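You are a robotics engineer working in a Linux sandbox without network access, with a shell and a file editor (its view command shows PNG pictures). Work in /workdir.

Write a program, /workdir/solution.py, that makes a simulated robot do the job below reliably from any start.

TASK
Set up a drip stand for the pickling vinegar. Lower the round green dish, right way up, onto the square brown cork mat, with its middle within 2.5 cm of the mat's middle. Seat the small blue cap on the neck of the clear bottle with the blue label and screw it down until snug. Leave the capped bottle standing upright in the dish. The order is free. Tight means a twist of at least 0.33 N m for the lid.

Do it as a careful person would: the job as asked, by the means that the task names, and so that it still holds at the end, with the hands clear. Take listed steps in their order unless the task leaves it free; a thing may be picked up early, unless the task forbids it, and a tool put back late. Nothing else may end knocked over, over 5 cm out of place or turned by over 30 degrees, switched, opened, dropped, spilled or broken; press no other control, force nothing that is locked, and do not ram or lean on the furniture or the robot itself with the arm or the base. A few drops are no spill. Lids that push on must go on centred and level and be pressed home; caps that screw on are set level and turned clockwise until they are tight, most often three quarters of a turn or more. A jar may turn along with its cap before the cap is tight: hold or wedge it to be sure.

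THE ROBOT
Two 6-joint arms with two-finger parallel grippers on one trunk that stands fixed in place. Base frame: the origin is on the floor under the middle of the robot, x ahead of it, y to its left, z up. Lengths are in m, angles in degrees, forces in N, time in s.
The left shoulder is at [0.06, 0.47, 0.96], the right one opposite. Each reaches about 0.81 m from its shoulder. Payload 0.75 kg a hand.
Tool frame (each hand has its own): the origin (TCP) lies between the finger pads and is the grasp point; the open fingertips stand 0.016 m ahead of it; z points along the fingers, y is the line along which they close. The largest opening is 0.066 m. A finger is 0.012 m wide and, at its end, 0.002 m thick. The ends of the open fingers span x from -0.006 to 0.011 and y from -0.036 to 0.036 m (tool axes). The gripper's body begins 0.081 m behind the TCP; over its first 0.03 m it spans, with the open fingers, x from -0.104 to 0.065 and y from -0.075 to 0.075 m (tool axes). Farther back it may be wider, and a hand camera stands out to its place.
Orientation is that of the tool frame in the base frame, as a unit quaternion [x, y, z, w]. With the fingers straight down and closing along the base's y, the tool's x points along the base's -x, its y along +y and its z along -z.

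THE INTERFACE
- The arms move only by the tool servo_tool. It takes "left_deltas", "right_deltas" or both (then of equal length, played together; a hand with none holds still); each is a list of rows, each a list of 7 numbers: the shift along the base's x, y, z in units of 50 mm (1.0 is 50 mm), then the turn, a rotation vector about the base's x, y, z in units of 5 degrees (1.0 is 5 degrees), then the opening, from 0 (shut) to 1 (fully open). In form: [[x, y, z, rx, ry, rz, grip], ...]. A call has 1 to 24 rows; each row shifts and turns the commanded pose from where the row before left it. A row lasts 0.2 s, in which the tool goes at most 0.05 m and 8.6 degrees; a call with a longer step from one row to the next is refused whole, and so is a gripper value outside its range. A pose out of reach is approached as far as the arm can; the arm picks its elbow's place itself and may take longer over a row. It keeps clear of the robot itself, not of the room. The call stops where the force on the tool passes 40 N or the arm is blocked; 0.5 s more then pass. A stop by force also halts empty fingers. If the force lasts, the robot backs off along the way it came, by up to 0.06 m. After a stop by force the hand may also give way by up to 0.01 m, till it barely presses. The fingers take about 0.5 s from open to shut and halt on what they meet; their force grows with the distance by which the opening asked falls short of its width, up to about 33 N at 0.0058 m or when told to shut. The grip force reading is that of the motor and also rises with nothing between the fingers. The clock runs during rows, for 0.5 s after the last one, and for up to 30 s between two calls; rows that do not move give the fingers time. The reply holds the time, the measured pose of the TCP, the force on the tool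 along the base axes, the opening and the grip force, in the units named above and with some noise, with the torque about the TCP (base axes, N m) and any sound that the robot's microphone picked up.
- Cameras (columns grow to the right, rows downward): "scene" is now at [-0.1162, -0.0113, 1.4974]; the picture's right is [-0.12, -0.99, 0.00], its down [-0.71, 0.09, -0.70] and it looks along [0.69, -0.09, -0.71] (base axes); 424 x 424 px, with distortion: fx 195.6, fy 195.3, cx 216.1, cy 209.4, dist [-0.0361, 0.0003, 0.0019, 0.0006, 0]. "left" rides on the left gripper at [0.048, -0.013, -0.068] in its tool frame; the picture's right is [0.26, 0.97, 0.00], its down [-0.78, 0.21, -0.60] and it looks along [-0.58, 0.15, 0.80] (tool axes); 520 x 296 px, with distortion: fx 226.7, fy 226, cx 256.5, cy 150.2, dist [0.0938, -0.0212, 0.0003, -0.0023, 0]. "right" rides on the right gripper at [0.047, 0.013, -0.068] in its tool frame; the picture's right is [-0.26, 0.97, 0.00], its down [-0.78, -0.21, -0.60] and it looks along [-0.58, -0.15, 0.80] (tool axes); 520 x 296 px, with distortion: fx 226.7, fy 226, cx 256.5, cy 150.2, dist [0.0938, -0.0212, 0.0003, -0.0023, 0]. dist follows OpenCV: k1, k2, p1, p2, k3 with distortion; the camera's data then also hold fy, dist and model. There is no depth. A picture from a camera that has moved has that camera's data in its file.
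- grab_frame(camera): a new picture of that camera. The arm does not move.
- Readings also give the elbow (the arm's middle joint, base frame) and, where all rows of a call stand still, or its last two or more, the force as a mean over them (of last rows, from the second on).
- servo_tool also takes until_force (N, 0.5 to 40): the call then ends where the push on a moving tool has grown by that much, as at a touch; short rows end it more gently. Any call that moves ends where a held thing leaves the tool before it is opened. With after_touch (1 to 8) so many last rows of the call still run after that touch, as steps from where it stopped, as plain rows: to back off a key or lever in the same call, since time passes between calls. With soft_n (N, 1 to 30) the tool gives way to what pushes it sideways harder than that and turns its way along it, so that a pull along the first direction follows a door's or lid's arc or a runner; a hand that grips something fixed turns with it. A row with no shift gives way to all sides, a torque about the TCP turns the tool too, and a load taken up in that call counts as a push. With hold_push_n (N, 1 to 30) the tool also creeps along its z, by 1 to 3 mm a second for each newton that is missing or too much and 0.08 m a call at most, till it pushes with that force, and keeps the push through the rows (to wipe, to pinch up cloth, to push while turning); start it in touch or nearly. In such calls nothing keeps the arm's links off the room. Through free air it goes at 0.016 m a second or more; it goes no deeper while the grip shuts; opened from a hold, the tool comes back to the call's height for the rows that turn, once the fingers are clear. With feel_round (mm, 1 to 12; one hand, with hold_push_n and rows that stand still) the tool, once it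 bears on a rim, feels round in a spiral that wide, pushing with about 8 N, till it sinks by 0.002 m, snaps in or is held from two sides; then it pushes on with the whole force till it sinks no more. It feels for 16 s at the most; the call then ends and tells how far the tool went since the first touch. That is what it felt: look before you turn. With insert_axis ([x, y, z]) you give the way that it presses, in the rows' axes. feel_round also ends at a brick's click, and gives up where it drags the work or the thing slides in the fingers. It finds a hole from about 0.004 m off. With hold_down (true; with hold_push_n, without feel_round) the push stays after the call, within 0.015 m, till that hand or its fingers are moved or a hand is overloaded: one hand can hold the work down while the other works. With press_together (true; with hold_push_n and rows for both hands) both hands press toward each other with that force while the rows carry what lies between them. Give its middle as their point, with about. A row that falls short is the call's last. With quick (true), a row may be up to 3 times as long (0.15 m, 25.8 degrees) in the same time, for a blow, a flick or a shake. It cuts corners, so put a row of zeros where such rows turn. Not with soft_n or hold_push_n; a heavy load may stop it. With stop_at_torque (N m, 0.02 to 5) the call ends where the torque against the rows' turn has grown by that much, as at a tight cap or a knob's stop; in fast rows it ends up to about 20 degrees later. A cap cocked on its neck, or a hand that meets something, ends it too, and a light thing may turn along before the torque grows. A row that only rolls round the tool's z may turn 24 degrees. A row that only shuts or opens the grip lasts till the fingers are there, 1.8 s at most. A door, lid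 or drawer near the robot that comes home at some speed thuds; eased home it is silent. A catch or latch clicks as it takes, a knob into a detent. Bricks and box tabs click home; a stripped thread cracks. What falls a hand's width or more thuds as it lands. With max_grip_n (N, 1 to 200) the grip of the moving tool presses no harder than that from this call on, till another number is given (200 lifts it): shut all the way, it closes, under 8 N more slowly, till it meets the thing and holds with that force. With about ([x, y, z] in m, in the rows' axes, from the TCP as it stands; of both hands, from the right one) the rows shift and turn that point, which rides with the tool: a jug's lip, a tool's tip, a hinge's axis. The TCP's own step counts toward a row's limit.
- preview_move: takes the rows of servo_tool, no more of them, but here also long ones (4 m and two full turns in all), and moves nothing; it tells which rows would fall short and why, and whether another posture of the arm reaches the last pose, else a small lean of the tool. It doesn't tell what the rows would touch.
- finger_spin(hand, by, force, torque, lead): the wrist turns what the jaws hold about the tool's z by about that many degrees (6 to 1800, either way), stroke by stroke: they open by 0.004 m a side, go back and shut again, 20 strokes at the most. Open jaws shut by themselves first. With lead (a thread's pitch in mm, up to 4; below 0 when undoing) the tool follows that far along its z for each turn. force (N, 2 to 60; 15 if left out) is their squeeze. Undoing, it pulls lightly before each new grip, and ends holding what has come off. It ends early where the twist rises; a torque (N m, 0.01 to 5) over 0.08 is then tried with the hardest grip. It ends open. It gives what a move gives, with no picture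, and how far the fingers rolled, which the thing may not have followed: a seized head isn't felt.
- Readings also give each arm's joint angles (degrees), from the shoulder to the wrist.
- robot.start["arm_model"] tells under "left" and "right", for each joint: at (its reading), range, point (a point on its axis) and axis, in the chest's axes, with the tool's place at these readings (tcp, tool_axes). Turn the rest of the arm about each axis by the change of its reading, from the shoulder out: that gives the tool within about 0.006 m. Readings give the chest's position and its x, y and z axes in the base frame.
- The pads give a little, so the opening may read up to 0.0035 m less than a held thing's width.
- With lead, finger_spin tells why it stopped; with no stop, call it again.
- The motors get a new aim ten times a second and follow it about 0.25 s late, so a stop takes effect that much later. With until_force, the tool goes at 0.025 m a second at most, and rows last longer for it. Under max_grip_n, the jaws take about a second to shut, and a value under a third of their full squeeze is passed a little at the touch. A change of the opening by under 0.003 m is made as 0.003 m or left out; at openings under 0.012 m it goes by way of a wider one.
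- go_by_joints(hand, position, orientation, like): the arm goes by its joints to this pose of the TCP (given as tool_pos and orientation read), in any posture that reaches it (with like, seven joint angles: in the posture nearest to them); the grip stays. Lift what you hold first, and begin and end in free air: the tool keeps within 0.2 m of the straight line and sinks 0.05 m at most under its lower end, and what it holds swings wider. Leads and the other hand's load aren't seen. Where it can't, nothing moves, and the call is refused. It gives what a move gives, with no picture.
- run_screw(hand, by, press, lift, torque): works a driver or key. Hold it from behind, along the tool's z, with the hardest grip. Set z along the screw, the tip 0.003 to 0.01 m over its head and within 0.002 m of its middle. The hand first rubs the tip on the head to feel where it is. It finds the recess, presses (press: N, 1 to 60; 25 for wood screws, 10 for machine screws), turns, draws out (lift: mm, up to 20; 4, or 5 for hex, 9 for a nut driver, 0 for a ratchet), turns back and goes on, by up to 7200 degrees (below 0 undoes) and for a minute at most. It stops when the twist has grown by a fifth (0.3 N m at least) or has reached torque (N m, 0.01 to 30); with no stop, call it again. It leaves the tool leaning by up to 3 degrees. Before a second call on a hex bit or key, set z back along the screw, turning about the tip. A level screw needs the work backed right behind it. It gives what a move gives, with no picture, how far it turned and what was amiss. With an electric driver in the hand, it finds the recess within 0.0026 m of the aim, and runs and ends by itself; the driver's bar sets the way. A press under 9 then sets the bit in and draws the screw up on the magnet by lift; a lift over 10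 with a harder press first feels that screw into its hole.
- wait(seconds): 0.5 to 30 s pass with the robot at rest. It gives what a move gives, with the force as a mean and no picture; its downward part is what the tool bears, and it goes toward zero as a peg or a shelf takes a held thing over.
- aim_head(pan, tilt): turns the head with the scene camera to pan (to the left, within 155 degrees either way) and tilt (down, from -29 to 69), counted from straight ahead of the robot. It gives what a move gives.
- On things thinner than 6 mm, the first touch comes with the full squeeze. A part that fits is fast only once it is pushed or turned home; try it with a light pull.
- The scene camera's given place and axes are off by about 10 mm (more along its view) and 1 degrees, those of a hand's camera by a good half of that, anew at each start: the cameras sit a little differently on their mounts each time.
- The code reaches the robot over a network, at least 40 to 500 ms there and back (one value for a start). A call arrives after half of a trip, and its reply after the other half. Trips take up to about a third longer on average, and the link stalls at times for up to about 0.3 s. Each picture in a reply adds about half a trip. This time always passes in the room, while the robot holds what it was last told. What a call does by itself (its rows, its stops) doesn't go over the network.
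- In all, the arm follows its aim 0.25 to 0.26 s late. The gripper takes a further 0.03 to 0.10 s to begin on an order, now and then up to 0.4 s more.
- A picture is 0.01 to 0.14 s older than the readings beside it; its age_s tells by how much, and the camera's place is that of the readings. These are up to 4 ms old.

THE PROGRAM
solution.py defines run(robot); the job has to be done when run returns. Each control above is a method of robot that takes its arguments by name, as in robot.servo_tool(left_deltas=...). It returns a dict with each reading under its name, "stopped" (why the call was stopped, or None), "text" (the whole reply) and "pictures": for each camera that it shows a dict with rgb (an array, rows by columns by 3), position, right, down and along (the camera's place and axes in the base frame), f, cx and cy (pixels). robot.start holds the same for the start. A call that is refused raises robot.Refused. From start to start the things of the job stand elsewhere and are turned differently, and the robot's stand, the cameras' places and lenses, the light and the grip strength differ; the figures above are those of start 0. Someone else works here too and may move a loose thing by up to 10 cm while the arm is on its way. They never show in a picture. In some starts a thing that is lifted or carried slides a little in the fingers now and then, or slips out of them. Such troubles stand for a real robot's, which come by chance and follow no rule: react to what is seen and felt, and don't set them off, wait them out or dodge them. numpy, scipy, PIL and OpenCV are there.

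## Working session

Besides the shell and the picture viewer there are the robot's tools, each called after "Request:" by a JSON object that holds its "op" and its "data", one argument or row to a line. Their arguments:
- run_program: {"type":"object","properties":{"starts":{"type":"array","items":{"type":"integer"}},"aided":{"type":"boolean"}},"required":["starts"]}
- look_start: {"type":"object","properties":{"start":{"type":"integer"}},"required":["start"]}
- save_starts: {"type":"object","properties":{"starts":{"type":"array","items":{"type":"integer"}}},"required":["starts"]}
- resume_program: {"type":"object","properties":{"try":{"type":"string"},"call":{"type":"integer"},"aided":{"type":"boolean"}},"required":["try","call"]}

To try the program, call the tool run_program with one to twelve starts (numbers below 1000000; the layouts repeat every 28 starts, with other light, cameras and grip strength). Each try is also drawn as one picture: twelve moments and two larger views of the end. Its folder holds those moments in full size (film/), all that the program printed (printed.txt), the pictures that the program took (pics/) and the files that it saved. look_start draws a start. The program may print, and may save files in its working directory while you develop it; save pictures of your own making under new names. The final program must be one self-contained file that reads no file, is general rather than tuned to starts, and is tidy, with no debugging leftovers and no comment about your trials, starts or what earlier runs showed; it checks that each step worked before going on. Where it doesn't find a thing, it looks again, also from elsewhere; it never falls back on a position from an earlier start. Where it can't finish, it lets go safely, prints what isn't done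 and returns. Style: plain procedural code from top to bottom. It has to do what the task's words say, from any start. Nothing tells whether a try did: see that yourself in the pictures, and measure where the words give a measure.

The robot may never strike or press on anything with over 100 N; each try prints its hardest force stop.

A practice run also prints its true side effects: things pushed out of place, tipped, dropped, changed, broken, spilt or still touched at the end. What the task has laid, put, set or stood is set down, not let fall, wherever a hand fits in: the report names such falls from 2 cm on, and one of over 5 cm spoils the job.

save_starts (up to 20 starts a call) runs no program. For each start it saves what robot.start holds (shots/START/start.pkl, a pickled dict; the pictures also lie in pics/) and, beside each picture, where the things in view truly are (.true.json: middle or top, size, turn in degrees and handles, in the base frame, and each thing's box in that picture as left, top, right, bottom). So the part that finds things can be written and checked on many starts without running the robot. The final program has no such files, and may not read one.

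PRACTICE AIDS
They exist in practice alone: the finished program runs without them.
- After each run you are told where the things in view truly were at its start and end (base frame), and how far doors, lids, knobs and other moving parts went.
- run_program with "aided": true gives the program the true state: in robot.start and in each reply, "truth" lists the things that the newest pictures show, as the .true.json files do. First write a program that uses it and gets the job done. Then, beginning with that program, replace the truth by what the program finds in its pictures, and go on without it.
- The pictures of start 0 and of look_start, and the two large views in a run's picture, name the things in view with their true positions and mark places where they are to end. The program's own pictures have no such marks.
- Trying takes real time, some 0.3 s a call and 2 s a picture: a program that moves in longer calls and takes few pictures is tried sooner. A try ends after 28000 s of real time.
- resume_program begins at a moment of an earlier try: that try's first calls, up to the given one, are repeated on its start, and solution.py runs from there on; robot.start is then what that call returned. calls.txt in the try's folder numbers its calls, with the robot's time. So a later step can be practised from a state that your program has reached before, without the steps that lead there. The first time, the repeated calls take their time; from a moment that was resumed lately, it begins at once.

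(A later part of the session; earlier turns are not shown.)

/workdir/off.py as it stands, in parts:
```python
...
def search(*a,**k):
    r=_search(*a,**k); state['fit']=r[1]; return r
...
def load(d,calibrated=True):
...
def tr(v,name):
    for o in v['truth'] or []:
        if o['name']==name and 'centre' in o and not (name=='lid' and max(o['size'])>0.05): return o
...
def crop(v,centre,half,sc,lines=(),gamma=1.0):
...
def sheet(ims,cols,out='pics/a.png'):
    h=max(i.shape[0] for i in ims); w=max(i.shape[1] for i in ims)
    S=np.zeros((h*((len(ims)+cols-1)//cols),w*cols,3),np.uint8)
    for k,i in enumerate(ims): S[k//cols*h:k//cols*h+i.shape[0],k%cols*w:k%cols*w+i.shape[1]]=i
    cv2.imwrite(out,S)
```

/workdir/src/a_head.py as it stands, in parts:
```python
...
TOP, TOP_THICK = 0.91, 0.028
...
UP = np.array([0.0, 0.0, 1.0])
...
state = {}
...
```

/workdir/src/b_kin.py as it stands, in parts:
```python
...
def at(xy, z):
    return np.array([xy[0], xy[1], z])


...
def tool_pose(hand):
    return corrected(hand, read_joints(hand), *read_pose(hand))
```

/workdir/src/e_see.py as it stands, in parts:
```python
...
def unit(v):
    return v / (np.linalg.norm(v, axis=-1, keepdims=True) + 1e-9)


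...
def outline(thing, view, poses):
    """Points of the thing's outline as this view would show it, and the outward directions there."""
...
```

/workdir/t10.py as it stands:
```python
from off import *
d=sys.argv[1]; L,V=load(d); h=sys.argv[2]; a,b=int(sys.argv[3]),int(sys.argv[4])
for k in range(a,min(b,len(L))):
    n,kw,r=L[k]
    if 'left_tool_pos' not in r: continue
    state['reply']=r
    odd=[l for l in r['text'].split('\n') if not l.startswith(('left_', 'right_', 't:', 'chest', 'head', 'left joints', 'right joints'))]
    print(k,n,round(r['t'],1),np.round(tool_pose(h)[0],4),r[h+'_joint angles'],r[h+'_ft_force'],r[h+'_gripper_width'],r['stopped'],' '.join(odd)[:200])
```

Request:
{"op": "run_program", "data": {
  "starts": [17,14,7],
  "aided": true
}}

```text
start 17: the program ran to its end; ended at 438 s after 315 calls; force stops 0; side effects: none; picture: runs/020_start17/film.png
truly, at the start (base frame, m): nut dish middle [0.45, -0.262, 0.93], turned -139.0 degrees; cork trivet middle [0.419, 0.007, 0.913], turned -94.0 degrees; condiment bottle middle [0.346, 0.167, 1.026], turned 141.0 degrees; nut dish top [0.45, -0.262, 0.914], turned -139.0 degrees; popping corn cup middle [0.39, 0.6, 0.94], turned -90.0 degrees; apple ring middle [0.36, -0.63, 0.913], turned -90.0 degrees; apple ring middle [0.435, -0.63, 0.913], turned -90.0 degrees; apple ring middle [0.51, -0.63, 0.913], turned -90.0 degrees; popper switch middle [0.513, 0.68, 0.954], turned to 0.0 degrees (shut 0.0, open 60.0); lid middle [0.42, 0.22, 0.919], turned -90.0 degrees; popper hood middle [0.598, 0.719, 1.169], turned to -0.0 degrees (shut 0.0, open 100.0); hot air popcorn popper middle [0.599, 0.68, 1.02], turned -90.0 degrees; lid middle [0.68, -0.518, 0.999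], turned -90.0 degrees; screw-top jelly jar middle [0.68, -0.518, 0.956], turned -90.0 degrees; pint canning jar middle [0.65, -0.288, 0.971], turned -90.0 degrees
truly, at the end (base frame, m): nut dish middle [0.416, 0.009, 0.936], turned -109.0 degrees; cork trivet middle [0.419, 0.007, 0.913], turned -94.0 degrees; condiment bottle middle [0.423, 0.006, 1.036], turned 131.0 degrees; nut dish top [0.416, 0.009, 0.92], turned -109.0 degrees; popping corn cup middle [0.39, 0.6, 0.94], turned -90.0 degrees; apple ring middle [0.36, -0.63, 0.913], turned -90.0 degrees; apple ring middle [0.435, -0.63, 0.913], turned -90.0 degrees; popper hood middle [0.598, 0.719, 1.169], turned to -0.0 degrees (shut 0.0, open 100.0); popper switch middle [0.513, 0.68, 0.954], turned to 0.0 degrees (shut 0.0, open 60.0); apple ring middle [0.51, -0.63, 0.913], turned -90.0 degrees; hot air popcorn popper middle [0.599, 0.68, 1.02], turned -90.0 degrees
truly, parts that move: popper switch turns from 0 (shut) to 60 (open) degrees: 0 at the start, 0 to 0 on the way, 0 at the end; popper hood turns from 0 (shut) to 100 (open) degrees: -0 at the start, -0 to -0 on the way, -0 at the end; jar cabinet right drawer slides from 0 (shut) to 368 (open) mm: 0 at the start, 0 to 0 on the way, 0 at the end; window cabinet right drawer slides from 0 (shut) to 368 (open) mm: 0 at the start, 0 to 0 on the way, 0 at the end; window cabinet left drawer slides from 0 (shut) to 368 (open) mm: 0 at the start, 0 to 0 on the way, 0 at the end
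Done: the capped bottle stands in the dish on the mat.

start 14: the program ran to its end; ended at 670 s after 572 calls; force stops 0; side effects: none; picture: runs/020_start14/film.png
truly, at the start (base frame, m): nut dish middle [0.54, -0.202, 0.93], turned 165.0 degrees; cork trivet middle [0.473, 0.001, 0.913], turned -86.0 degrees; condiment bottle middle [0.599, 0.233, 1.026], turned 104.0 degrees; nut dish top [0.54, -0.202, 0.914], turned 165.0 degrees; apple ring middle [0.41, -0.58, 0.913], turned -90.0 degrees; popping corn cup middle [0.44, 0.65, 0.94], turned -90.0 degrees; apple ring middle [0.485, -0.58, 0.913], turned -90.0 degrees; lid middle [0.47, 0.27, 0.919], turned -90.0 degrees; apple ring middle [0.56, -0.58, 0.913], turned -90.0 degrees
truly, at the end (base frame, m): nut dish middle [0.476, -0.004, 0.936], turned 175.0 degrees; cork trivet middle [0.473, 0.001, 0.913], turned -86.0 degrees; condiment bottle middle [0.472, -0.002, 1.036], turned 64.0 degrees; nut dish top [0.476, -0.004, 0.92], turned 175.0 degrees; apple ring middle [0.41, -0.58, 0.913], turned -90.0 degrees; popping corn cup middle [0.44, 0.65, 0.94], turned -90.0 degrees; apple ring middle [0.485, -0.58, 0.913], turned -90.0 degrees; apple ring middle [0.56, -0.58, 0.913], turned -90.0 degrees
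truly, parts that move: jar cabinet right drawer slides from 0 (shut) to 368 (open) mm: 0 at the start, 0 to 0 on the way, 0 at the end; window cabinet right drawer slides from 0 (shut) to 368 (open) mm: 0 at the start, 0 to 0 on the way, 0 at the end; popper hood turns from 0 (shut) to 100 (open) degrees: -0 at the start, -0 to -0 on the way, -0 at the end; popper switch turns from 0 (shut) to 60 (open) degrees: 0 at the start, 0 to 0 on the way, 0 at the end; window cabinet left drawer slides from 0 (shut) to 368 (open) mm: 0 at the start, 0 to 0 on the way, 0 at the end
Setback: the cap does not go on the neck.
Done: the capped bottle stands in the dish on the mat.

start 7: the program ran to its end; ended at 400 s after 374 calls; force stops 0; side effects: none; picture: runs/020_start7/film.png
truly, at the start (base frame, m): nut dish middle [0.45, -0.229, 0.93], turned -17.0 degrees; cork trivet middle [0.385, -0.013, 0.913], turned -123.0 degrees; condiment bottle middle [0.302, 0.172, 1.026], turned 3.0 degrees; nut dish top [0.45, -0.229, 0.914], turned -17.0 degrees; apple ring middle [0.31, -0.53, 0.913], turned -90.0 degrees; apple ring middle [0.385, -0.53, 0.913], turned -90.0 degrees; lid middle [0.37, 0.32, 0.919], turned -90.0 degrees; apple ring middle [0.46, -0.53, 0.913], turned -90.0 degrees; popping corn cup middle [0.34, 0.7, 0.94], turned -90.0 degrees; lid middle [0.63, -0.51, 0.999], turned -90.0 degrees; screw-top jelly jar middle [0.63, -0.51, 0.956], turned -90.0 degrees; popper switch middle [0.463, 0.78, 0.954], turned to 0.0 degrees (shut 0.0, open 60.0); pint canning jar middle [0.6, -0.28, 0.971], turned -90.0 degrees; dehydrator top tray middle [0.597, -0.76, 1.077], slid to 0.0 (shut 0.0, open 0.19); popper hood middle [0.548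, 0.819, 1.169], turned to -0.0 degrees (shut 0.0, open 100.0); jar cabinet right drawer middle [0.462, 0.474, 0.755], slid to 0.0 (shut 0.0, open 0.368)
truly, at the end (base frame, m): nut dish middle [0.392, -0.019, 0.936], turned 4.0 degrees; cork trivet middle [0.385, -0.013, 0.913], turned -123.0 degrees; condiment bottle middle [0.395, -0.015, 1.036], turned -5.0 degrees; nut dish top [0.392, -0.019, 0.92], turned 4.0 degrees; apple ring middle [0.31, -0.53, 0.913], turned -90.0 degrees; apple ring middle [0.385, -0.53, 0.913], turned -90.0 degrees; apple ring middle [0.46, -0.53, 0.913], turned -90.0 degrees; popping corn cup middle [0.34, 0.7, 0.94], turned -90.0 degrees; lid middle [0.63, -0.51, 0.999], turned -90.0 degrees; popper hood middle [0.548, 0.819, 1.169], turned to -0.0 degrees (shut 0.0, open 100.0); screw-top jelly jar middle [0.63, -0.51, 0.956], turned -90.0 degrees; popper switch middle [0.463, 0.78, 0.954], turned to 0.0 degrees (shut 0.0, open 60.0); dehydrator top tray middle [0.597, -0.76, 1.077], slid to 0.0 (shut 0.0, open 0.19); pint canning jar middle [0.6, -0.28, 0.971], turned -90.0 degrees
truly, parts that move: popper switch turns from 0 (shut) to 60 (open) degrees: 0 at the start, 0 to 0 on the way, 0 at the end; dehydrator top tray slides from 0 (shut) to 190 (open) mm: 0 at the start, 0 to 0 on the way, 0 at the end; popper hood turns from 0 (shut) to 100 (open) degrees: -0 at the start, -0 to -0 on the way, -0 at the end; jar cabinet right drawer slides from 0 (shut) to 368 (open) mm: 0 at the start, 0 to 0 on the way, 0 at the end; window cabinet right drawer slides from 0 (shut) to 368 (open) mm: 0 at the start, 0 to 0 on the way, 0 at the end; dehydrator middle tray slides from 0 (shut) to 190 (open) mm: 0 at the start, 0 to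 0 on the way, 0 at the end; blind slat turns from 0 (shut) to 72 (open) degrees: 0 at the start, 0 to 0 on the way, 0 at the end; blind slat turns from 0 (shut) to 72 (open) degrees: 0 at the start, 0 to 0 on the way, 0 at the end
Done: the capped bottle stands in the dish on the mat.
```

```bash
cd /workdir; for s in 17 7 14; do echo == $s; grep -E 'miss|   cap |STOP|SETB|regrip' runs/020_start$s/notes.txt | cut -c1-110 | head -42; grep 'turn ' runs/020_start$s/notes.txt | tail -1; done
```

```text
== 17
[145] miss [10.   0.7] depth 20.4 z 1.1794 true [8. 1.] 1.167 0
[150] miss [ 0.3 -2.1] depth 20.4 z 1.1695 true [-2. -2.] 1.158 0
[155] miss [0.1 0.6] depth 20.4 z 1.1670 true [-1.  1.] 1.155 0
[159]    cap [-1.  1.] 1.148 0 0 z 1.1601
[161]    cap [0. 0.] 1.14 0 0 z 1.1525
[161] > regrip
[210] turn 286.0 tw 0.61 rise 0.50 z 1.1503 0.0298 0.0468 rel 356.0 byaw 142.0 tilt 1 1 z 1.138 1.027
== 7
[73] miss [ 5.8 -5.6] depth 20.0 z 1.1807 true [ 5. -5.] 1.17 0
[76] miss [-0.2  0. ] depth 20.0 z 1.1676 true [-1.  0.] 1.157 0
[81]    cap [-1.  1.] 1.152 0 0 z 1.1625
[83]    cap [-1.  1.] 1.143 0 0 z 1.1542
[83] > regrip
[134] > regrip
[220] > regrip
[265] turn 618.0 tw 0.54 rise 0.47 z 1.1515 0.0306 0.0471 rel 204.0 byaw -3.0 tilt 1 1 z 1.138 1.027
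== 14
[162] miss [  5.9 -10.4] depth 21.0 z 1.1810 true [  5. -10.] 1.17 0
[167]    cap [-3.  1.] 1.152 1 0 z 1.1634
[167] miss [-5.   4.3] depth 21.0 z 1.1634 true [-3.  1.] 1.152 1
[172] miss [ 4.5 -2.3] depth 21.0 z 1.1701 true [ 4. -3.] 1.159 0
[176] miss [0.6 1.1] depth 21.0 z 1.1696 true [0. 0.] 1.158 0
[181] miss [-0.4 -0.3] depth 21.0 z 1.1663 true [-2. -1.] 1.155 0
[185]    cap [-1.  0.] 1.152 0 0 z 1.1635
[187]    cap [-1.  0.] 1.152 0 0 z 1.1634
[193] miss [-0.8  0.6] depth 20.4 z 1.1786 true [-1. -1.] 1.167 0
[197] miss [1.1 0.9] depth 20.4 z 1.1677 true [0. 0.] 1.156 0
[200] miss [-0.7 -0.4] depth 20.4 z 1.1668 true [-1. -1.] 1.155 0
[204]    cap [ 0. -2.] 1.152 0 0 z 1.1630
[206]    cap [ 1. -3.] 1.152 1 0 z 1.1631
[212] miss [-2.2 -0.3] depth 20.1 z 1.1748 true [-2. -1.] 1.164 0
[216] miss [-0.8  0.4] depth 20.1 z 1.1665 true [-1. -1.] 1.155 0
[220]    cap [ 1. -2.] 1.152 0 0 z 1.1632
[222]    cap [ 2. -3.] 1.152 1 0 z 1.1629
[228] miss [-0.6 -0.2] depth 19.9 z 1.1751 true [-1. -1.] 1.164 0
[232] miss [0.5 0.2] depth 19.9 z 1.1681 true [0. 0.] 1.157 0
[237]    cap [ 0. -2.] 1.152 0 1 z 1.1634
[239]    cap [-4. -3.] 1.152 1 2 z 1.1635
[240] !! SETBACK in seat_cap the cap does not go on the neck
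[240] !! SETBACK in put_cap_on the cap does not go on the neck
[324] miss [ 2.9 -9.4] depth 21.6 z 1.1806 true [  3. -11.] 1.168 0
[329] miss [1.3 0.8] depth 21.6 z 1.1686 true [ 1. -1.] 1.157 0
[332] miss [ 0.1 -0.6] depth 21.6 z 1.1703 true [ 0. -2.] 1.158 0
[337]    cap [ 0. -1.] 1.152 0 0 z 1.1639
[339]    cap [ 1. -2.] 1.152 1 0 z 1.1639
[345] miss [-9.1  6.9] depth 20.9 z 1.1750 true [-2.  1.] 1.163 0
[350] miss [ 9.2 -6.7] depth 20.9 z 1.1764 true [ 9. -8.] 1.164 0
[355]    cap [ 0. -1.] 1.152 1 0 z 1.1644
[355] miss [-7.   4.2] depth 20.9 z 1.1644 true [ 0. -1.] 1.152 1
[358] miss [ 7.  -4.1] depth 20.9 z 1.1698 true [ 7. -5.] 1.158 0
[362] miss [ 0.  -0.2] depth 20.9 z 1.1693 true [ 0. -1.] 1.157 0
[367]    cap [ 0. -2.] 1.152 0 0 z 1.1642
[369]    cap [ 1. -2.] 1.152 1 0 z 1.1639
[373] miss [0.3 0. ] depth 20.9 z 1.1814 true [ 0. -1.] 1.169 0
[377] miss [-8.3  5.7] depth 20.9 z 1.1666 true [-1.  0.] 1.153 0
[382] miss [ 7.1 -5. ] depth 20.9 z 1.1683 true [ 7. -6.] 1.156 0
[387]    cap [-1.  0.] 1.152 1 0 z 1.1646
[387] miss [-8.1  4.8] depth 20.9 z 1.1646 true [-1.  0.] 1.152 1
[391] miss [-7.2  5.7] depth 20.9 z 1.1677 true [ 8. -6.] 1.155 0
[471] turn 272.0 tw 0.69 rise 0.52 z 1.1491 0.0298 0.04 rel 294.0 byaw 76.0 tilt 0 0 z 1.138 1.027
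```

```bash
cd /workdir && cat > t54.py <<'E'
from off import *
L,V=load(sys.argv[1]); ims=[]
for v in V:
    if v['call'] in map(int,sys.argv[2:]):
        state['reply']=v['reply']; P,R=tool_pose('left'); g=P+R[:,2]*.021; b=tr(v,'condiment bottle')
        sight=unit(g-v['place']); side=unit(np.cross(sight,UP))
        cp,f=search('cap',v,g,np.c_[[side,np.cross(sight,side),sight],np.zeros(3)]*.01,.002); rp,f2=search('ring',v,at(g,TOP),[[.015,0,0,0],[0,.015,0,0]],.003)
        print(v['call'],np.round(P,4),np.round(np.degrees(R[:2,2]),1),np.round(rp[:2],4),'%.2f %.2f'%(f,f2))
        ims.append(crop(v,g-UP*.006,55,2.8,[(outline('cap',v,cp[None])[0][0],(0,0,255)),(outline('ring',v,rp[None])[0][0],(0,255,0))],0.7))
sheet(ims,5)
E
python3 t54.py runs/020_start14 162 167 176 181 185 187 200 204 206 222 239 345 355 377 391; python3 t10.py runs/020_start14 left 177 190 | cut -c1-140;  python3 t10.py runs/020_start7 left 76 96 | cut -c1-140; grep 'turn ' runs/020_start7/notes.txt | awk 'NR%5==1' | cut -c1-120 | head -8
```

```text
162 [0.3852 0.2312 1.181 ] [0.3 0.2] [0.3897 0.2209] 0.66 0.51
167 [0.3935 0.2186 1.1634] [-0.4  0.2] [0.3884 0.222 ] 0.55 0.35
176 [0.391  0.2199 1.1696] [ 0.2 -0.2] [0.3901 0.2209] 0.58 0.44
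181 [0.3922 0.221  1.1663] [-0.1  0.1] [0.3825 0.225 ] 0.57 0.30
185 [0.3917 0.2207 1.1635] [ 0.1 -0.1] [0.3828 0.2247] 0.50 0.27
187 [0.3912 0.221  1.1634] [ 0.3 -0.4] [0.3826 0.2248] 0.59 0.30
200 [0.3919 0.2213 1.1668] [-0.1 -0. ] [0.3899 0.2206] 0.58 0.41
204 [0.3909 0.2219 1.163 ] [ 0.3 -0.3] [0.3896 0.2208] 0.58 0.39
206 [0.3896 0.2226 1.1631] [ 0.8 -0.5] [0.3892 0.2211] 0.61 0.40
222 [0.3903 0.223  1.1629] [ 1.  -0.6] [0.391  0.2204] 0.61 0.44
239 [0.3973 0.2219 1.1635] [ 0.3 -0.9] [0.3941 0.2172] 0.66 0.43
345 [0.3936 0.2199 1.175 ] [-0.3  0.1] [0.3908 0.2213] 0.62 0.39
355 [0.3917 0.2221 1.1644] [-0.4  0.2] [0.3902 0.2211] 0.62 0.34
377 [0.3925 0.221  1.1666] [-0.  -0.1] [0.3832 0.226 ] 0.60 0.28
391 [0.3838 0.2269 1.1677] [-0.2  0.1] [0.3907 0.2216] 0.68 0.57
177 servo_tool 211.5 [0.3914 0.2214 1.1694] [38.0, 18.2, 0.0, 43.2, -3.1, 116.8, 163.8] [12.0, -10.5, 11.7] 0.0298 None 
178 servo_tool 212.3 [0.3919 0.2207 1.1665] [37.9, 18.2, 0.0, 43.8, -3.0, 116.4, 163.8] [1.6, -0.9, 6.4] 0.0298 None 
179 servo_tool 213.1 [0.3921 0.2209 1.1663] [37.9, 18.2, 0.0, 43.9, -3.1, 116.4, 163.8] [-4.9, 2.4, -6.6] 0.0298 None 
180 servo_tool 213.9 [0.3922 0.221  1.1663] [37.9, 18.2, 0.0, 43.8, -3.1, 116.4, 163.8] [9.3, -7.8, 9.4] 0.0298 None 
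182 servo_tool 214.8 [0.3918 0.2211 1.1664] [37.9, 18.2, 0.0, 43.8, -3.0, 116.5, 163.8] [5.4, -3.6, 3.2] 0.0298 None 
183 servo_tool 215.6 [0.393  0.2201 1.1634] [37.9, 18.1, 0.0, 44.7, -3.0, 115.7, 163.8] [19.5, -14.8, 17.9] 0.0298 None 
184 servo_tool 216.4 [0.3917 0.2207 1.1635] [37.9, 17.3, 0.0, 46.0, -3.0, 114.9, 164.0] [19.3, -14.2, 17.8] 0.0298 None 
186 servo_tool 218.5 [0.3912 0.221  1.1634] [37.9, 16.9, 0.0, 46.6, -2.9, 114.4, 164.0] [17.8, -12.6, 17.7] 0.0298 None 
188 servo_tool 219.5 [0.388  0.2229 1.172 ] [38.0, 17.1, 0.0, 44.4, -2.9, 116.3, 163.8] [-14.5, 13.3, -16.0] 0.0298 None 
189 servo_tool 220.3 [0.3925 0.2195 1.1795] [38.0, 21.1, 0.0, 36.3, -3.0, 121.0, 163.8] [-16.5, 12.7, -17.8] 0.0298 None 
77 servo_tool 100.6 [0.3046 0.1717 1.1649] [50.7, 10.3, 0.0, 56.1, 0.1, 114.0, 169.4] [12.7, -15.1, 15.2] 0.0304 None 
78 servo_tool 101.3 [0.305  0.172  1.1633] [50.8, 10.3, 0.0, 56.5, -0.1, 113.8, 169.4] [14.4, -17.1, 15.1] 0.0304 None 
79 servo_tool 102.1 [0.3042 0.1725 1.1628] [50.8, 9.7, 0.0, 57.4, -0.2, 113.1, 169.4] [15.0, -16.9, 15.7] 0.0304 None 
80 servo_tool 102.9 [0.3037 0.1721 1.1625] [50.8, 9.4, 0.0, 57.8, 0.1, 112.6, 169.4] [13.0, -16.6, 16.0] 0.0304 None 
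82 servo_tool 104.9 [0.3039 0.1717 1.1542] [50.8, 8.8, 0.0, 60.4, 0.2, 110.8, 169.4] [12.6, -15.3, 14.2] 0.0304 None 
84 servo_tool 106.4 [0.3037 0.1718 1.1534] [50.8, 8.5, 0.0, 61.0, 0.2, 110.3, 169.4] [13.4, -16.6, 13.2] 0.0504 None 
85 servo_tool 107.2 [0.3036 0.1719 1.1534] [50.8, 8.5, 0.0, 61.0, 0.2, 110.2, 169.4] [12.8, -16.2, 12.9] 0.0504 None 
86 servo_tool 108.5 [0.3032 0.1717 1.1535] [50.8, 8.5, 0.0, 61.0, 0.3, 110.3, 169.4] [4.7, -7.1, 0.0] 0.0306 None 
87 servo_tool 110.9 [0.3023 0.173  1.1568] [50.4, 8.5, 0.0, 60.3, 1.1, 111.1, 139.4] [-7.3, 6.7, -10.6] 0.0306 None 
88 servo_tool 113.3 [0.3027 0.1727 1.1579] [50.5, 9.1, 0.0, 59.2, 0.8, 112.1, 109.2] [-12.9, 15.6, -15.2] 0.0306 None 
89 servo_tool 115.7 [0.3039 0.172  1.1575] [50.4, 9.6, 0.0, 58.7, 1.0, 112.4, 79.3] [-8.8, 9.4, -10.6] 0.0306 None 
90 servo_tool 118.0 [0.304  0.1716 1.1579] [50.4, 9.5, 0.0, 58.6, 0.9, 112.3, 49.2] [1.3, -2.2, -3.9] 0.0306 None 
91 servo_tool 120.4 [0.3041 0.1719 1.1584] [50.5, 9.5, 0.0, 58.6, 0.7, 112.3, 18.9] [8.5, -9.4, 7.0] 0.0306 None 
92 servo_tool 122.8 [0.3042 0.1714 1.1586] [50.4, 9.5, 0.0, 58.6, 0.9, 112.1, -11.3] [0.2, -1.1, 0.2] 0.0306 None 
93 servo_tool 125.2 [0.3044 0.1717 1.1587] [50.4, 9.5, 0.0, 58.6, 0.8, 112.2, -41.3] [-1.4, 0.8, -3.5] 0.0306 None 
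95 servo_tool 126.6 [0.3038 0.1733 1.1588] [50.7, 9.4, 0.0, 58.6, 0.1, 112.6, -47.3] [6.0, -6.1, 5.9] 0.0306 None 
[94] turn 210.0 tw 0.03 rise -0.04 z 1.1587 0.0306 0.0492 rel 164.0 byaw 3.0 tilt 0 1 z 1.146 1.027
[104] turn 240.0 tw 0.07 rise 0.03 z 1.1579 0.0306 0.0492 rel 194.0 byaw 3.0 tilt 0 1 z 1.145 1.027
[114] turn 270.0 tw 0.07 rise 0.02 z 1.1576 0.0306 0.0492 rel 225.0 byaw 3.0 tilt 0 1 z 1.145 1.027
[124] turn 300.0 tw 0.07 rise 0.04 z 1.1586 0.0306 0.049 rel 255.0 byaw 3.0 tilt 0 1 z 1.146 1.027
[134] turn 330.0 tw 0.04 rise 0.02 z 1.1567 0.0306 0.049 rel 285.0 byaw 3.0 tilt 0 1 z 1.144 1.027
[156] turn 360.0 tw 0.02 rise 0.02 z 1.1542 0.0304 0.049 rel 315.0 byaw 3.0 tilt 0 1 z 1.141 1.027
[166] turn 390.0 tw -0.02 rise -0.00 z 1.1538 0.0304 0.049 rel 345.0 byaw 3.0 tilt 0 0 z 1.14 1.027
[176] turn 420.0 tw 0.00 rise -0.02 z 1.1535 0.0304 0.049 rel 14.0 byaw 2.0 tilt 0 0 z 1.14 1.027
```

View /workdir/pics/a.png

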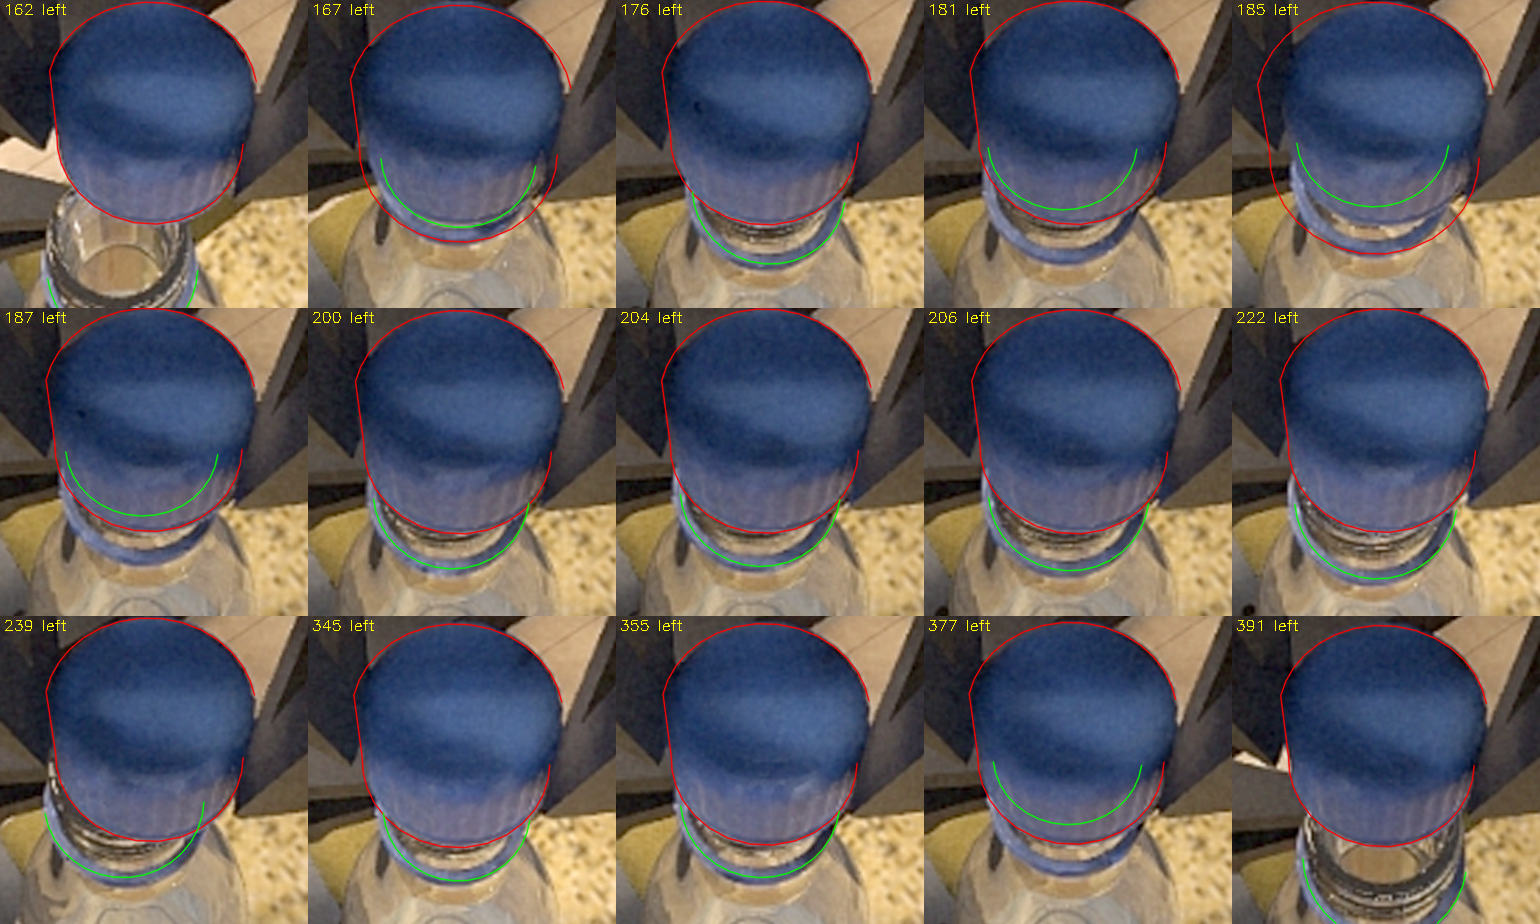

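```bash
cd /workdir && cat mkresume.py; cat exp5.py | head -20; python3 t10.py runs/020_start14 left 152 168 | cut -c1-130;  python3 t10.py runs/020_start14 left 221 222 | cut -c1-330; python3 t10.py runs/020_start14 left 238 239 | cut -c1-330
```

```text
import sys,pickle,base64
s=pickle.load(open(sys.argv[1]+'/state.pkl','rb')); k=int(sys.argv[2])
L=pickle.load(open(sys.argv[1]+'/log.pkl','rb'))
s={a:b for a,b in s.items() if a not in ('reply','data','views')}
for n,kw,r in L[:k+1]:
    for h in ('left','right'):
        if h+'_deltas' in kw and n=='servo_tool': s['grip'][h]=kw[h+'_deltas'][-1][6]
s['lead']={h:v*0 for h,v in s['lead'].items()}
print("import base64,pickle\ndef resume(robot):\n    state.update(pickle.loads(base64.b64decode(%r))); state.update(robot=robot, reply=robot.start)\n    if 'left_tool_pos' not in robot.start: call('wait', seconds=0.5)\n"%base64.b64encode(pickle.dumps(s)))
print('''def show(name):
    o = truth(name)
    if o: note(name, o['centre'], 'tilt', o['tilt'], 'yaw', o['yaw'], o['foot_top_z']); return np.array(o['centre'])
def tell(r, hand='left'):
    p, R = tool_pose(hand); note(round(r['t'], 1), p, 'lean', np.round(np.degrees(R[:2, 2]), 1), 'q6', r[hand + '_joint angles'][6], r[hand + '_ft_force'], r[hand + '_moment'], r[hand + '_gripper_width'], r[hand + '_grasp_force'], 'STOP' if r['stopped'] else '', odd(r))
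''')
import base64,pickle
def resume(robot):
    state.update(pickle.loads(base64.b64decode(b'gASV+wkAAAAAAAB9lCiMBW1vZGVslH2UKIwEbGVmdJR9lCiMAmF0lF2UKEc/vCj1wo9cKUfAM1HrhR64UkcAAAAAAAAAAEdAVrKPXCj1w0e/uZmZmZmZmkdAWzZmZmZmZkc/weuFHrhR7GWMBXJhbmdllF2UKF2UKEfAZeAAAAAAAEdAZeAAAAAAAGVdlChHwFoAAAAAAABHQFGAAAAAAABlXZQoRwAAAAAAAAAARwAAAAAAAAAAZV2UKEdAAAAAAAAAAEdAZkAAAAAAAGVdlChHwGXgAAAAAABHQGXgAAAAAABlXZQoR8BaQAAAAAAAR0BfgAAAAAAAZV2UKEfAZeAAAAAAAEdAZeAAAAAAAGVljAVwb2ludJRdlChdlChHP664UeuFHrhHP94UeuFHrhRHv6igkC3gDRtlXZQoRz+uuFHrhR64Rz/eFHrhR64URwAAAAAAAAAAZV2UKEc/rrhR64UeuEc/3hR64UeuFEcAAAAAAAAAAGVdlChHP5FOO801qFhHP94WHk92X9lHP9NhE0BOpKllXZQoRz/Kcd5prULERz/eD5CWu5jIRz/Xcxj8UEgXZV2UKEc/00ojOcDr7kc/3gxJul41P0c/2Xwb2lEZzmVdlChHP9NATqSowVVHP94PkJa7mMhHP9LHEMspXp5lZYwEYXhpc5RdlChdlChHAAAAAAAAAABHAAAAAAAAAABHv/AAAAAAAABlXZQoRz9fIS13MY/FRz/wAAAAAAAARwAAAAAAAAAAZV2UKEcAAAAAAAAAAEcAAAAAAAAAAEcAAAAAAAAAAGVdlChHP18hLXcxj8VHP/AAAAAAAABHAAAAAAAAAABlXZQoR7/uV6eGwiaBRz9dfb9If8uSR7/UVtXPqs2fZV2UKEc/VvAGjbi6x0c/8AAAAAAAAEc/W9pRGc4HX2VdlChHP3bwBo24usdHv1vaURnOB19HP/AAAAAAAABlZYwGc2xpZGVzlF2UKImJiYmJiYlljAN0Y3CUXZQoRz/TOB19v0iARz/eEtdzGPxQRz/JZSvTw2ETZYwJdG9vbF9heGVzlF2UKF2UKEe/8AAAAAAAAEe/XyEtdzGPxUc/c6kqMFUyYWVdlChHv18hLXcxj8VHP/AAAAAAAABHP1vaURnOB19lXZQoR79zqSowVTJhRz9b2lEZzgdfR7/wAAAAAAAAZWV1jAVyaWdodJR9lChoBV2UKEe/lHrhR64Ue0fAMzXCj1wo9kcAAAAAAAAAAEdAVrHrhR64Uke/tHrhR64Ue0dAWzrhR64Ue0e/xHrhR64Ue2VoB12UKF2UKEfAZeAAAAAAAEdAZeAAAAAAAGVdlChHwFoAAAAAAABHQFGAAAAAAABlXZQoRwAAAAAAAAAARwAAAAAAAAAAZV2UKEdAAAAAAAAAAEdAZkAAAAAAAGVdlChHwGXgAAAAAABHQGXgAAAAAABlXZQoR8BaQAAAAAAAR0BfgAAAAAAAZV2UKEfAZeAAAAAAAEdAZeAAAAAAAGVlaBBdlChdlChHP664UeuFHrhHv94UeuFHrhRHv6iTdLxqfvplXZQoRz+uuFHrhR64R7/eFHrhR64URwAAAAAAAAAAZV2UKEc/rrhR64UeuEe/3hR64UeuFEcAAAAAAAAAAGVdlChHP5HrhR64UexHv94UeuFHrhRHP9Nitq59Vm1lXZQoRz/KiM5wOvt/R7/eFHrhR64URz/Xbi6xxDLKZV2UKEc/01c+qzZ6EEe/3hYeT3Zf2Uc/2XPqs2eg+WVdlChHP9NIf8uSOipHv94Xwb2lEZ1HP9LAgxJul41lZWgZXZQoXZQoRwAAAAAAAAAARwAAAAAAAAAARz/wAAAAAAAAZV2UKEc/M6kqMFUyYUc/8AAAAAAAAEcAAAAAAAAAAGVdlChHAAAAAAAAAABHAAAAAAAAAABHAAAAAAAAAABlXZQoRz8zqSowVTJhRz/wAAAAAAAARwAAAAAAAAAAZV2UKEc/7lyR0U47zUe/Kjbi6xxDLUc/1DlYEGJN02VdlChHP0bwBo24usdHP/AAAAAAAABHv1VMmF8G9pRlXZQoR7+BnOB19v0iR79VTJhfBvaUR7/wAAAAAAAAZWVoIl2UKImJiYmJiYllaCRdlChHP9M7ZFocrAhHv94ZZSvTw2FHP8lYEGJN0vJlaCZdlChdlChHv/AAAAAAAABHv1VMmF8G9pRHP3/y5I6Kcd5lXZQoR79VTJhfBvaURz/wAAAAAAAAR79VTJhfBvaUZV2UKEe/f/Lkjopx3ke/VUyYXwb2lEe/8AAAAAAAAGVldX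WMBGdyaXCUfZQojARsZWZ0lEcAAAAAAAAAAIwFcmlnaHSURwAAAAAAAAAAdYwEbGVhZJR9lChoTowWbnVtcHkuX2NvcmUubXVsdGlhcnJheZSMDF9yZWNvbnN0cnVjdJSTlIwFbnVtcHmUjAduZGFycmF5lJOUSwCFlEMBYpSHlFKUKEsBSwaFlGhVjAVkdHlwZZSTlIwCZjiUiYiHlFKUKEsDjAE8lE5OTkr/////Sv////9LAHSUYolDMAAAAAAAAAAAAAAAAAAAAAAAAAAAAAAAAAAAAAAAAAAAAAAAAAAAAAAAAAAAAAAAAJR0lGJoT2hUaFdLAIWUaFmHlFKUKEsBSwaFlGhhiUMwAAAAAAAAAAAAAAAAAAAAAAAAAAAAAAAAAAAAAAAAAAAAAAAAAAAAAAAAAAAAAAAAlHSUYnWMB29mZnNldHOUfZQoaE5oVGhXSwCFlGhZh5RSlChLAUsGhZRoYYlDMEVcA2XUGGw/XRg1KEs9Zj8IKIXTZ8VTP4EIQLZBOKG/K2OJmA+phD+IeVKv3+CbP5R0lGJoT2hUaFdLAIWUaFmHlFKUKEsBSwaFlGhhiUMw5mhJSxG8Yb+nL24zCgMpv0zPn059YW2/K9RZjSbdnD88EildcleFvwoEfiFSnY0/lHSUYowFc2NlbmWUaFRoV0sAhZRoWYeUUpQoSwFLBoWUaGGJQzAAAAAAAAAAAAAAAAAAAAAAAAAAAAAAAAAAAAAAAAAAAAAAAAAAAAAAAAAAAAAAAACUdJRidYwGbW91bnRzlH2UKGhOaFRoV0sAhZRoWYeUUpQoSwFLBoWUaGGJQzB3hyPZRjxsP4QlkNlFBFw/Nj1lz2nOiD+bNg0OZdxwP41x3xRy4E2/2wx3cqrTWb+UdJRiaE9oVGhXSwCFlGhZh5RSlChLAUsGhZRoYYlDMMoQiXXlM3U/iG05UfIXZL/E1qJpf1OFv7nMaUyuw2Y/OSXMmT90TT8D1ah1DDZBP5R0lGJoemhUaFdLAIWUaFmHlFKUKEsBSwaFlGhhiUMwuRG9y+B5er+SSh+10h5jP3kz6Q0Ck38/HLXaF7wGZD+mWTzNRG6Yvz3xLyzemWY/lHSUYnV1Lg=='))); state.update(robot=robot, reply=robot.start)
    if 'left_tool_pos' not in robot.start: call('wait', seconds=0.5)

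def show(name):
    o = truth(name)
    if o: note(name, o['centre'], 'tilt', o['tilt'], 'yaw', o['yaw'], o['foot_top_z']); return np.array(o['centre'])
def tell(r, hand='left'):
    p, R = tool_pose(hand); note(round(r['t'], 1), p, 'lean', np.round(np.degrees(R[:2, 2]), 1), 'q6', r[hand + '_joint angles'][6], r[hand + '_ft_force'], r[hand + '_moment'], r[hand + '_gripper_width'], r[hand + '_grasp_force'], 'STOP' if r['stopped'] else '', odd(r))

def twist(): return -float(np.array(state['reply']['left_moment']) @ read_pose('left')[1][:, 2])
def roll(by, step, **options):
    count = int(abs(by) / step) + 1
    row = np.r_[0, 0, 0, read_pose('left')[1][:, 2] * by / count / 5.0]
    return send({'left': [row] * count}, **options)
def both():
    r = call('grab_frame', camera='scene'); c = truth('lid', False); b = truth('condiment bottle', False)
    note('   lid', c['centre'], c['tilt'], c['yaw'], 'bottle', b['centre'], b['tilt'], b['yaw'], 'right', tool_pose('right')[0], state['reply']['right_gripper_width'])
def spin(p, by, step, rest=2, **options):
152 servo_tool 185.7 [0.4705 0.3793 1.2032] [13.5, 9.4, 0.0, 50.6, -3.1, 103.1, -1.5] [-4.0, 1.6, -3.8] 0.0298 None 
153 servo_tool 186.5 [0.4705 0.3793 1.2032] [13.5, 9.4, 0.0, 50.6, -3.1, 103.1, -1.5] [-9.9, 1.8, -8.9] 0.0298 None 
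154 servo_tool 187.3 [0.4706 0.3793 1.2032] [13.5, 9.4, 0.0, 50.6, -3.1, 103.1, -1.5] [-10.1, 3.0, -8.9] 0.0298 None 
156 servo_tool 188.8 [0.4706 0.3793 1.2032] [13.5, 9.4, 0.0, 50.5, -3.0, 103.1, -1.5] [-8.2, 1.6, -8.4] 0.0298 None 
157 servo_tool 194.2 [0.4121 0.2962 1.201 ] [28.3, 9.4, 0.0, 49.9, -5.2, 111.4, 92.7] [4.9, -1.7, -2.3] 0.0298 None 
158 servo_tool 198.4 [0.3594 0.2499 1.2018] [37.8, 9.6, 0.0, 49.0, -3.8, 117.8, 162.7] [10.7, -7.0, 6.8] 0.0298 None 
159 servo_tool 199.4 [0.3753 0.2388 1.1873] [37.4, 13.7, 0.0, 46.2, -3.2, 117.8, 163.2] [-15.0, 10.4, -16.6] 0.0298 None 
160 servo_tool 200.2 [0.3858 0.2314 1.1794] [37.3, 16.8, 0.0, 43.3, -3.2, 118.2, 163.4] [-16.0, 11.0, -16.8] 0.0298 None 
161 servo_tool 201.0 [0.3852 0.2312 1.181 ] [37.5, 16.9, 0.0, 42.7, -3.3, 118.7, 163.4] [-12.1, 10.5, -15.8] 0.0298 None 
163 servo_tool 201.9 [0.3915 0.2214 1.1673] [37.9, 18.3, 0.0, 43.6, -3.0, 116.7, 163.6] [-2.6, 1.9, 1.7] 0.0298 None 
164 servo_tool 202.7 [0.3919 0.2195 1.168 ] [38.0, 18.9, 0.0, 42.5, -3.0, 117.3, 163.7] [-16.6, 13.5, -16.6] 0.0298 None 
165 servo_tool 203.5 [0.3928 0.219  1.1661] [38.1, 18.9, 0.0, 42.8, -3.0, 116.9, 164.1] [15.6, -10.8, 9.0] 0.0298 None 
166 servo_tool 204.3 [0.3935 0.2186 1.1634] [38.1, 18.9, 0.0, 43.5, -3.0, 116.5, 164.1] [19.6, -15.7, 17.4] 0.0298 None 
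221 servo_tool 258.5 [0.3903 0.223  1.1629] [37.9, 15.7, 0.0, 48.5, -3.2, 113.1, 163.5] [13.8, -7.0, 28.1] 0.0298 None the left tool went since the first touch: [-0.0001, 0.0014, -0.0001]
238 servo_tool 285.9 [0.3973 0.2219 1.1635] [37.1, 18.0, 0.0, 44.9, -2.4, 114.8, 162.9] [-17.1, 12.9, -7.0] 0.0298 None the left tool went since the first touch: [0.0051, 0.0007, 0.0004]
```

```bash
cd /workdir && wc -l src/*.py && cat src/a_head.py src/c_motion.py
```

```text
   35 src/a_head.py
  111 src/b_kin.py
  118 src/c_motion.py
  201 src/d_calib.py
  157 src/e_see.py
  128 src/f_hands.py
   86 src/g_bottle.py
  204 src/h_cap.py
   78 src/i_dish.py
   21 src/x_main.py
   85 src/z_dbg.py
 1224 total
"""Drip stand: screw the cap on the bottle, put the dish on the mat, stand the bottle in the dish.

Lengths are in metres and angles in degrees. Poses are true poses in the base frame:
the arms' readings are corrected by a calibration made on the counter's grain.
"""
import cv2
import numpy as np
from scipy.spatial.transform import Rotation

# The counter and the things of the job.
TOP, TOP_THICK = 0.91, 0.028
MAT_SIDE, MAT_THICK = 0.19, 0.006
DISH_RADIUS, DISH_FOOT, DISH_HEIGHT, DISH_FLOOR = 0.058, 0.045, 0.041, 0.004
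CAP_RADIUS, CAP_HEIGHT = 0.0155, 0.017
BOTTLE_RADIUS, BOTTLE_HEIGHT = 0.033, 0.233
RING_RADIUS, RING_HEIGHT = 0.016, 0.2155

# The robot.
HANDS = ("left", "right")
SHOULDER = {"left": np.array([0.06, 0.47, 0.96]), "right": np.array([0.06, -0.47, 0.96])}
CAMERA_ON_HAND = {"left": np.array([0.0475, -0.0126, -0.068]), "right": np.array([0.0475, 0.0126, -0.068])}
JOINTS = [0, 1, 3, 4, 5, 6]
OPENING = 0.066
UP = np.array([0.0, 0.0, 1.0])

TRIES = 4

# What the program knows as it goes.
state = {}


class Setback(Exception):
    """A step did not go as it should."""


# ---------------------------------------------------------------- moving

def call(control, **arguments):
    reply = getattr(state["robot"], control)(**arguments)
    if "left_tool_pos" in reply:
        state["reply"] = reply
    return reply


def width(hand):
    return state["reply"][hand + "_gripper_width"]


def check_holds():
    for hand, held in state["held"].items():
        if held and width(hand) < held["least"]:
            state["held"][hand] = None
            raise Setback(f"the {held['name']} slipped out of the {hand} hand")


def posture(hand, place, tool):
    """The joint readings at which the hand truly is at this pose."""
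    joints = inverse(hand, place, tool)
    if joints is None:
        raise Setback(f"the {hand} hand cannot reach {np.round(place, 3)}")
    low, high = np.radians(np.array(state["model"][hand]["range"])[JOINTS] + [1.5, -1.5]).T
    return np.clip(joints - state["offsets"][hand], low, high)


def dead_band(joints):
    """How far each joint's command has to lead before its friction lets it follow."""
    return np.radians([0.1, np.clip(0.7 + 0.5 * joints[1], 0.4, 0.95), 0.25, 0.0, 0.15, 0.0])


def between(start, axes, place, tool, step):
    """Poses on the straight way from one pose to another."""
    swivel = turn_vector(tool @ axes.T)
    count = int(max(np.linalg.norm(place - start) / step, np.linalg.norm(swivel) / 0.11)) + 1
    return [(start + (place - start) * k / count, turn(swivel * k / count) @ axes) for k in range(1, count + 1)]


def straight(hand, place, tool, step=0.03):
    """Postures on the straight way from where the hand is to a pose."""
    return [posture(hand, *pose) for pose in between(*tool_pose(hand), place, tool, step)]


def rows_along(hand, path):
    """Rows that take the hand through these postures, each joint led by its dead band."""
    joints = read_joints(hand)
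    place, tool, _ = forward(hand, joints + state["lead"][hand])
    rows = []
    for goal in path:
        state["lead"][hand] = np.sign(goal - joints) * dead_band(goal) * (np.abs(goal - joints) > 4e-4)
        next_place, next_tool, _ = forward(hand, goal + state["lead"][hand])
        row = np.r_[(next_place - place) / 0.05, np.degrees(turn_vector(next_tool @ tool.T)) / 5.0]
        count = int(max(np.linalg.norm(row[:3]) / 0.95, np.linalg.norm(row[3:]) / 1.65)) + 1
        rows += [row / count] * count
        joints, place, tool = goal, next_place, next_tool
    return rows


def send(rows, rest=0, **options):
    """Play each hand's rows and then some still ones; true if no row was cut short."""
    count = max(map(len, rows.values())) + rest
    deltas = {hand + "_deltas": [list(map(float, row)) + [state["grip"][hand]]
                                 for row in (r + [np.zeros(6)] * count)[:count]] for hand, r in rows.items()}
    for first in range(0, count, 24):
        reply = call("servo_tool", **{name: r[first:first + 24] for name, r in deltas.items()}, **options)
        cut_short = reply["stopped"] or "out of reach" in reply["text"]
        if cut_short or "hold_push_n" in options:
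            state["lead"].update({hand: np.zeros(6) for hand in rows})
        check_holds()
        if cut_short:
            return False
    return True


def follow(paths, rest=0, **options):
    return send({hand: rows_along(hand, path) for hand, path in paths.items()}, rest, **options)


def swing(hand, place, tool):
    """Go by evenly turning joints, which takes the wrist smoothly through its straight posture."""
    goal = posture(hand, place, tool)
    for _ in range(3):
        start = read_joints(hand)
        count = int(np.degrees(np.abs(goal - start).max()) / 4.0) + 1
        if follow({hand: np.linspace(start, goal, count + 1)[1:]}):
            return
    raise Setback(f"the {hand} arm is stuck")


def move(hand, place, tool, stride=0.03, step=0.015):
    """Go straight in short calls, each of which makes up for the lag of the one before."""
    size = max(1, round(stride / step))
    for _ in range(3):
        path = straight(hand, place, tool, step)
        if all(follow({hand: path[first:first + size]}) for first in range(0, len(path), size)):
            return
    raise Setback(f"the {hand} hand is held up on its way")


def settle(hand, place, tool, within=0.0012, tries=8):
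    """Correct the hand till it is at the pose, and ease the joints."""
    goal = posture(hand, place, tool)
    for _ in range(tries):
        here, axes = tool_pose(hand)
        if np.linalg.norm(np.r_[place - here, 0.05 * turn_vector(tool @ axes.T)]) < within:
            break
        follow({hand: [goal]})
    follow({hand: [read_joints(hand)]})


def set_grip(hand, opening):
    state["grip"][hand] = float(np.clip(opening / OPENING, 0.0, 1.0))
    send({hand: []}, rest=3)
```

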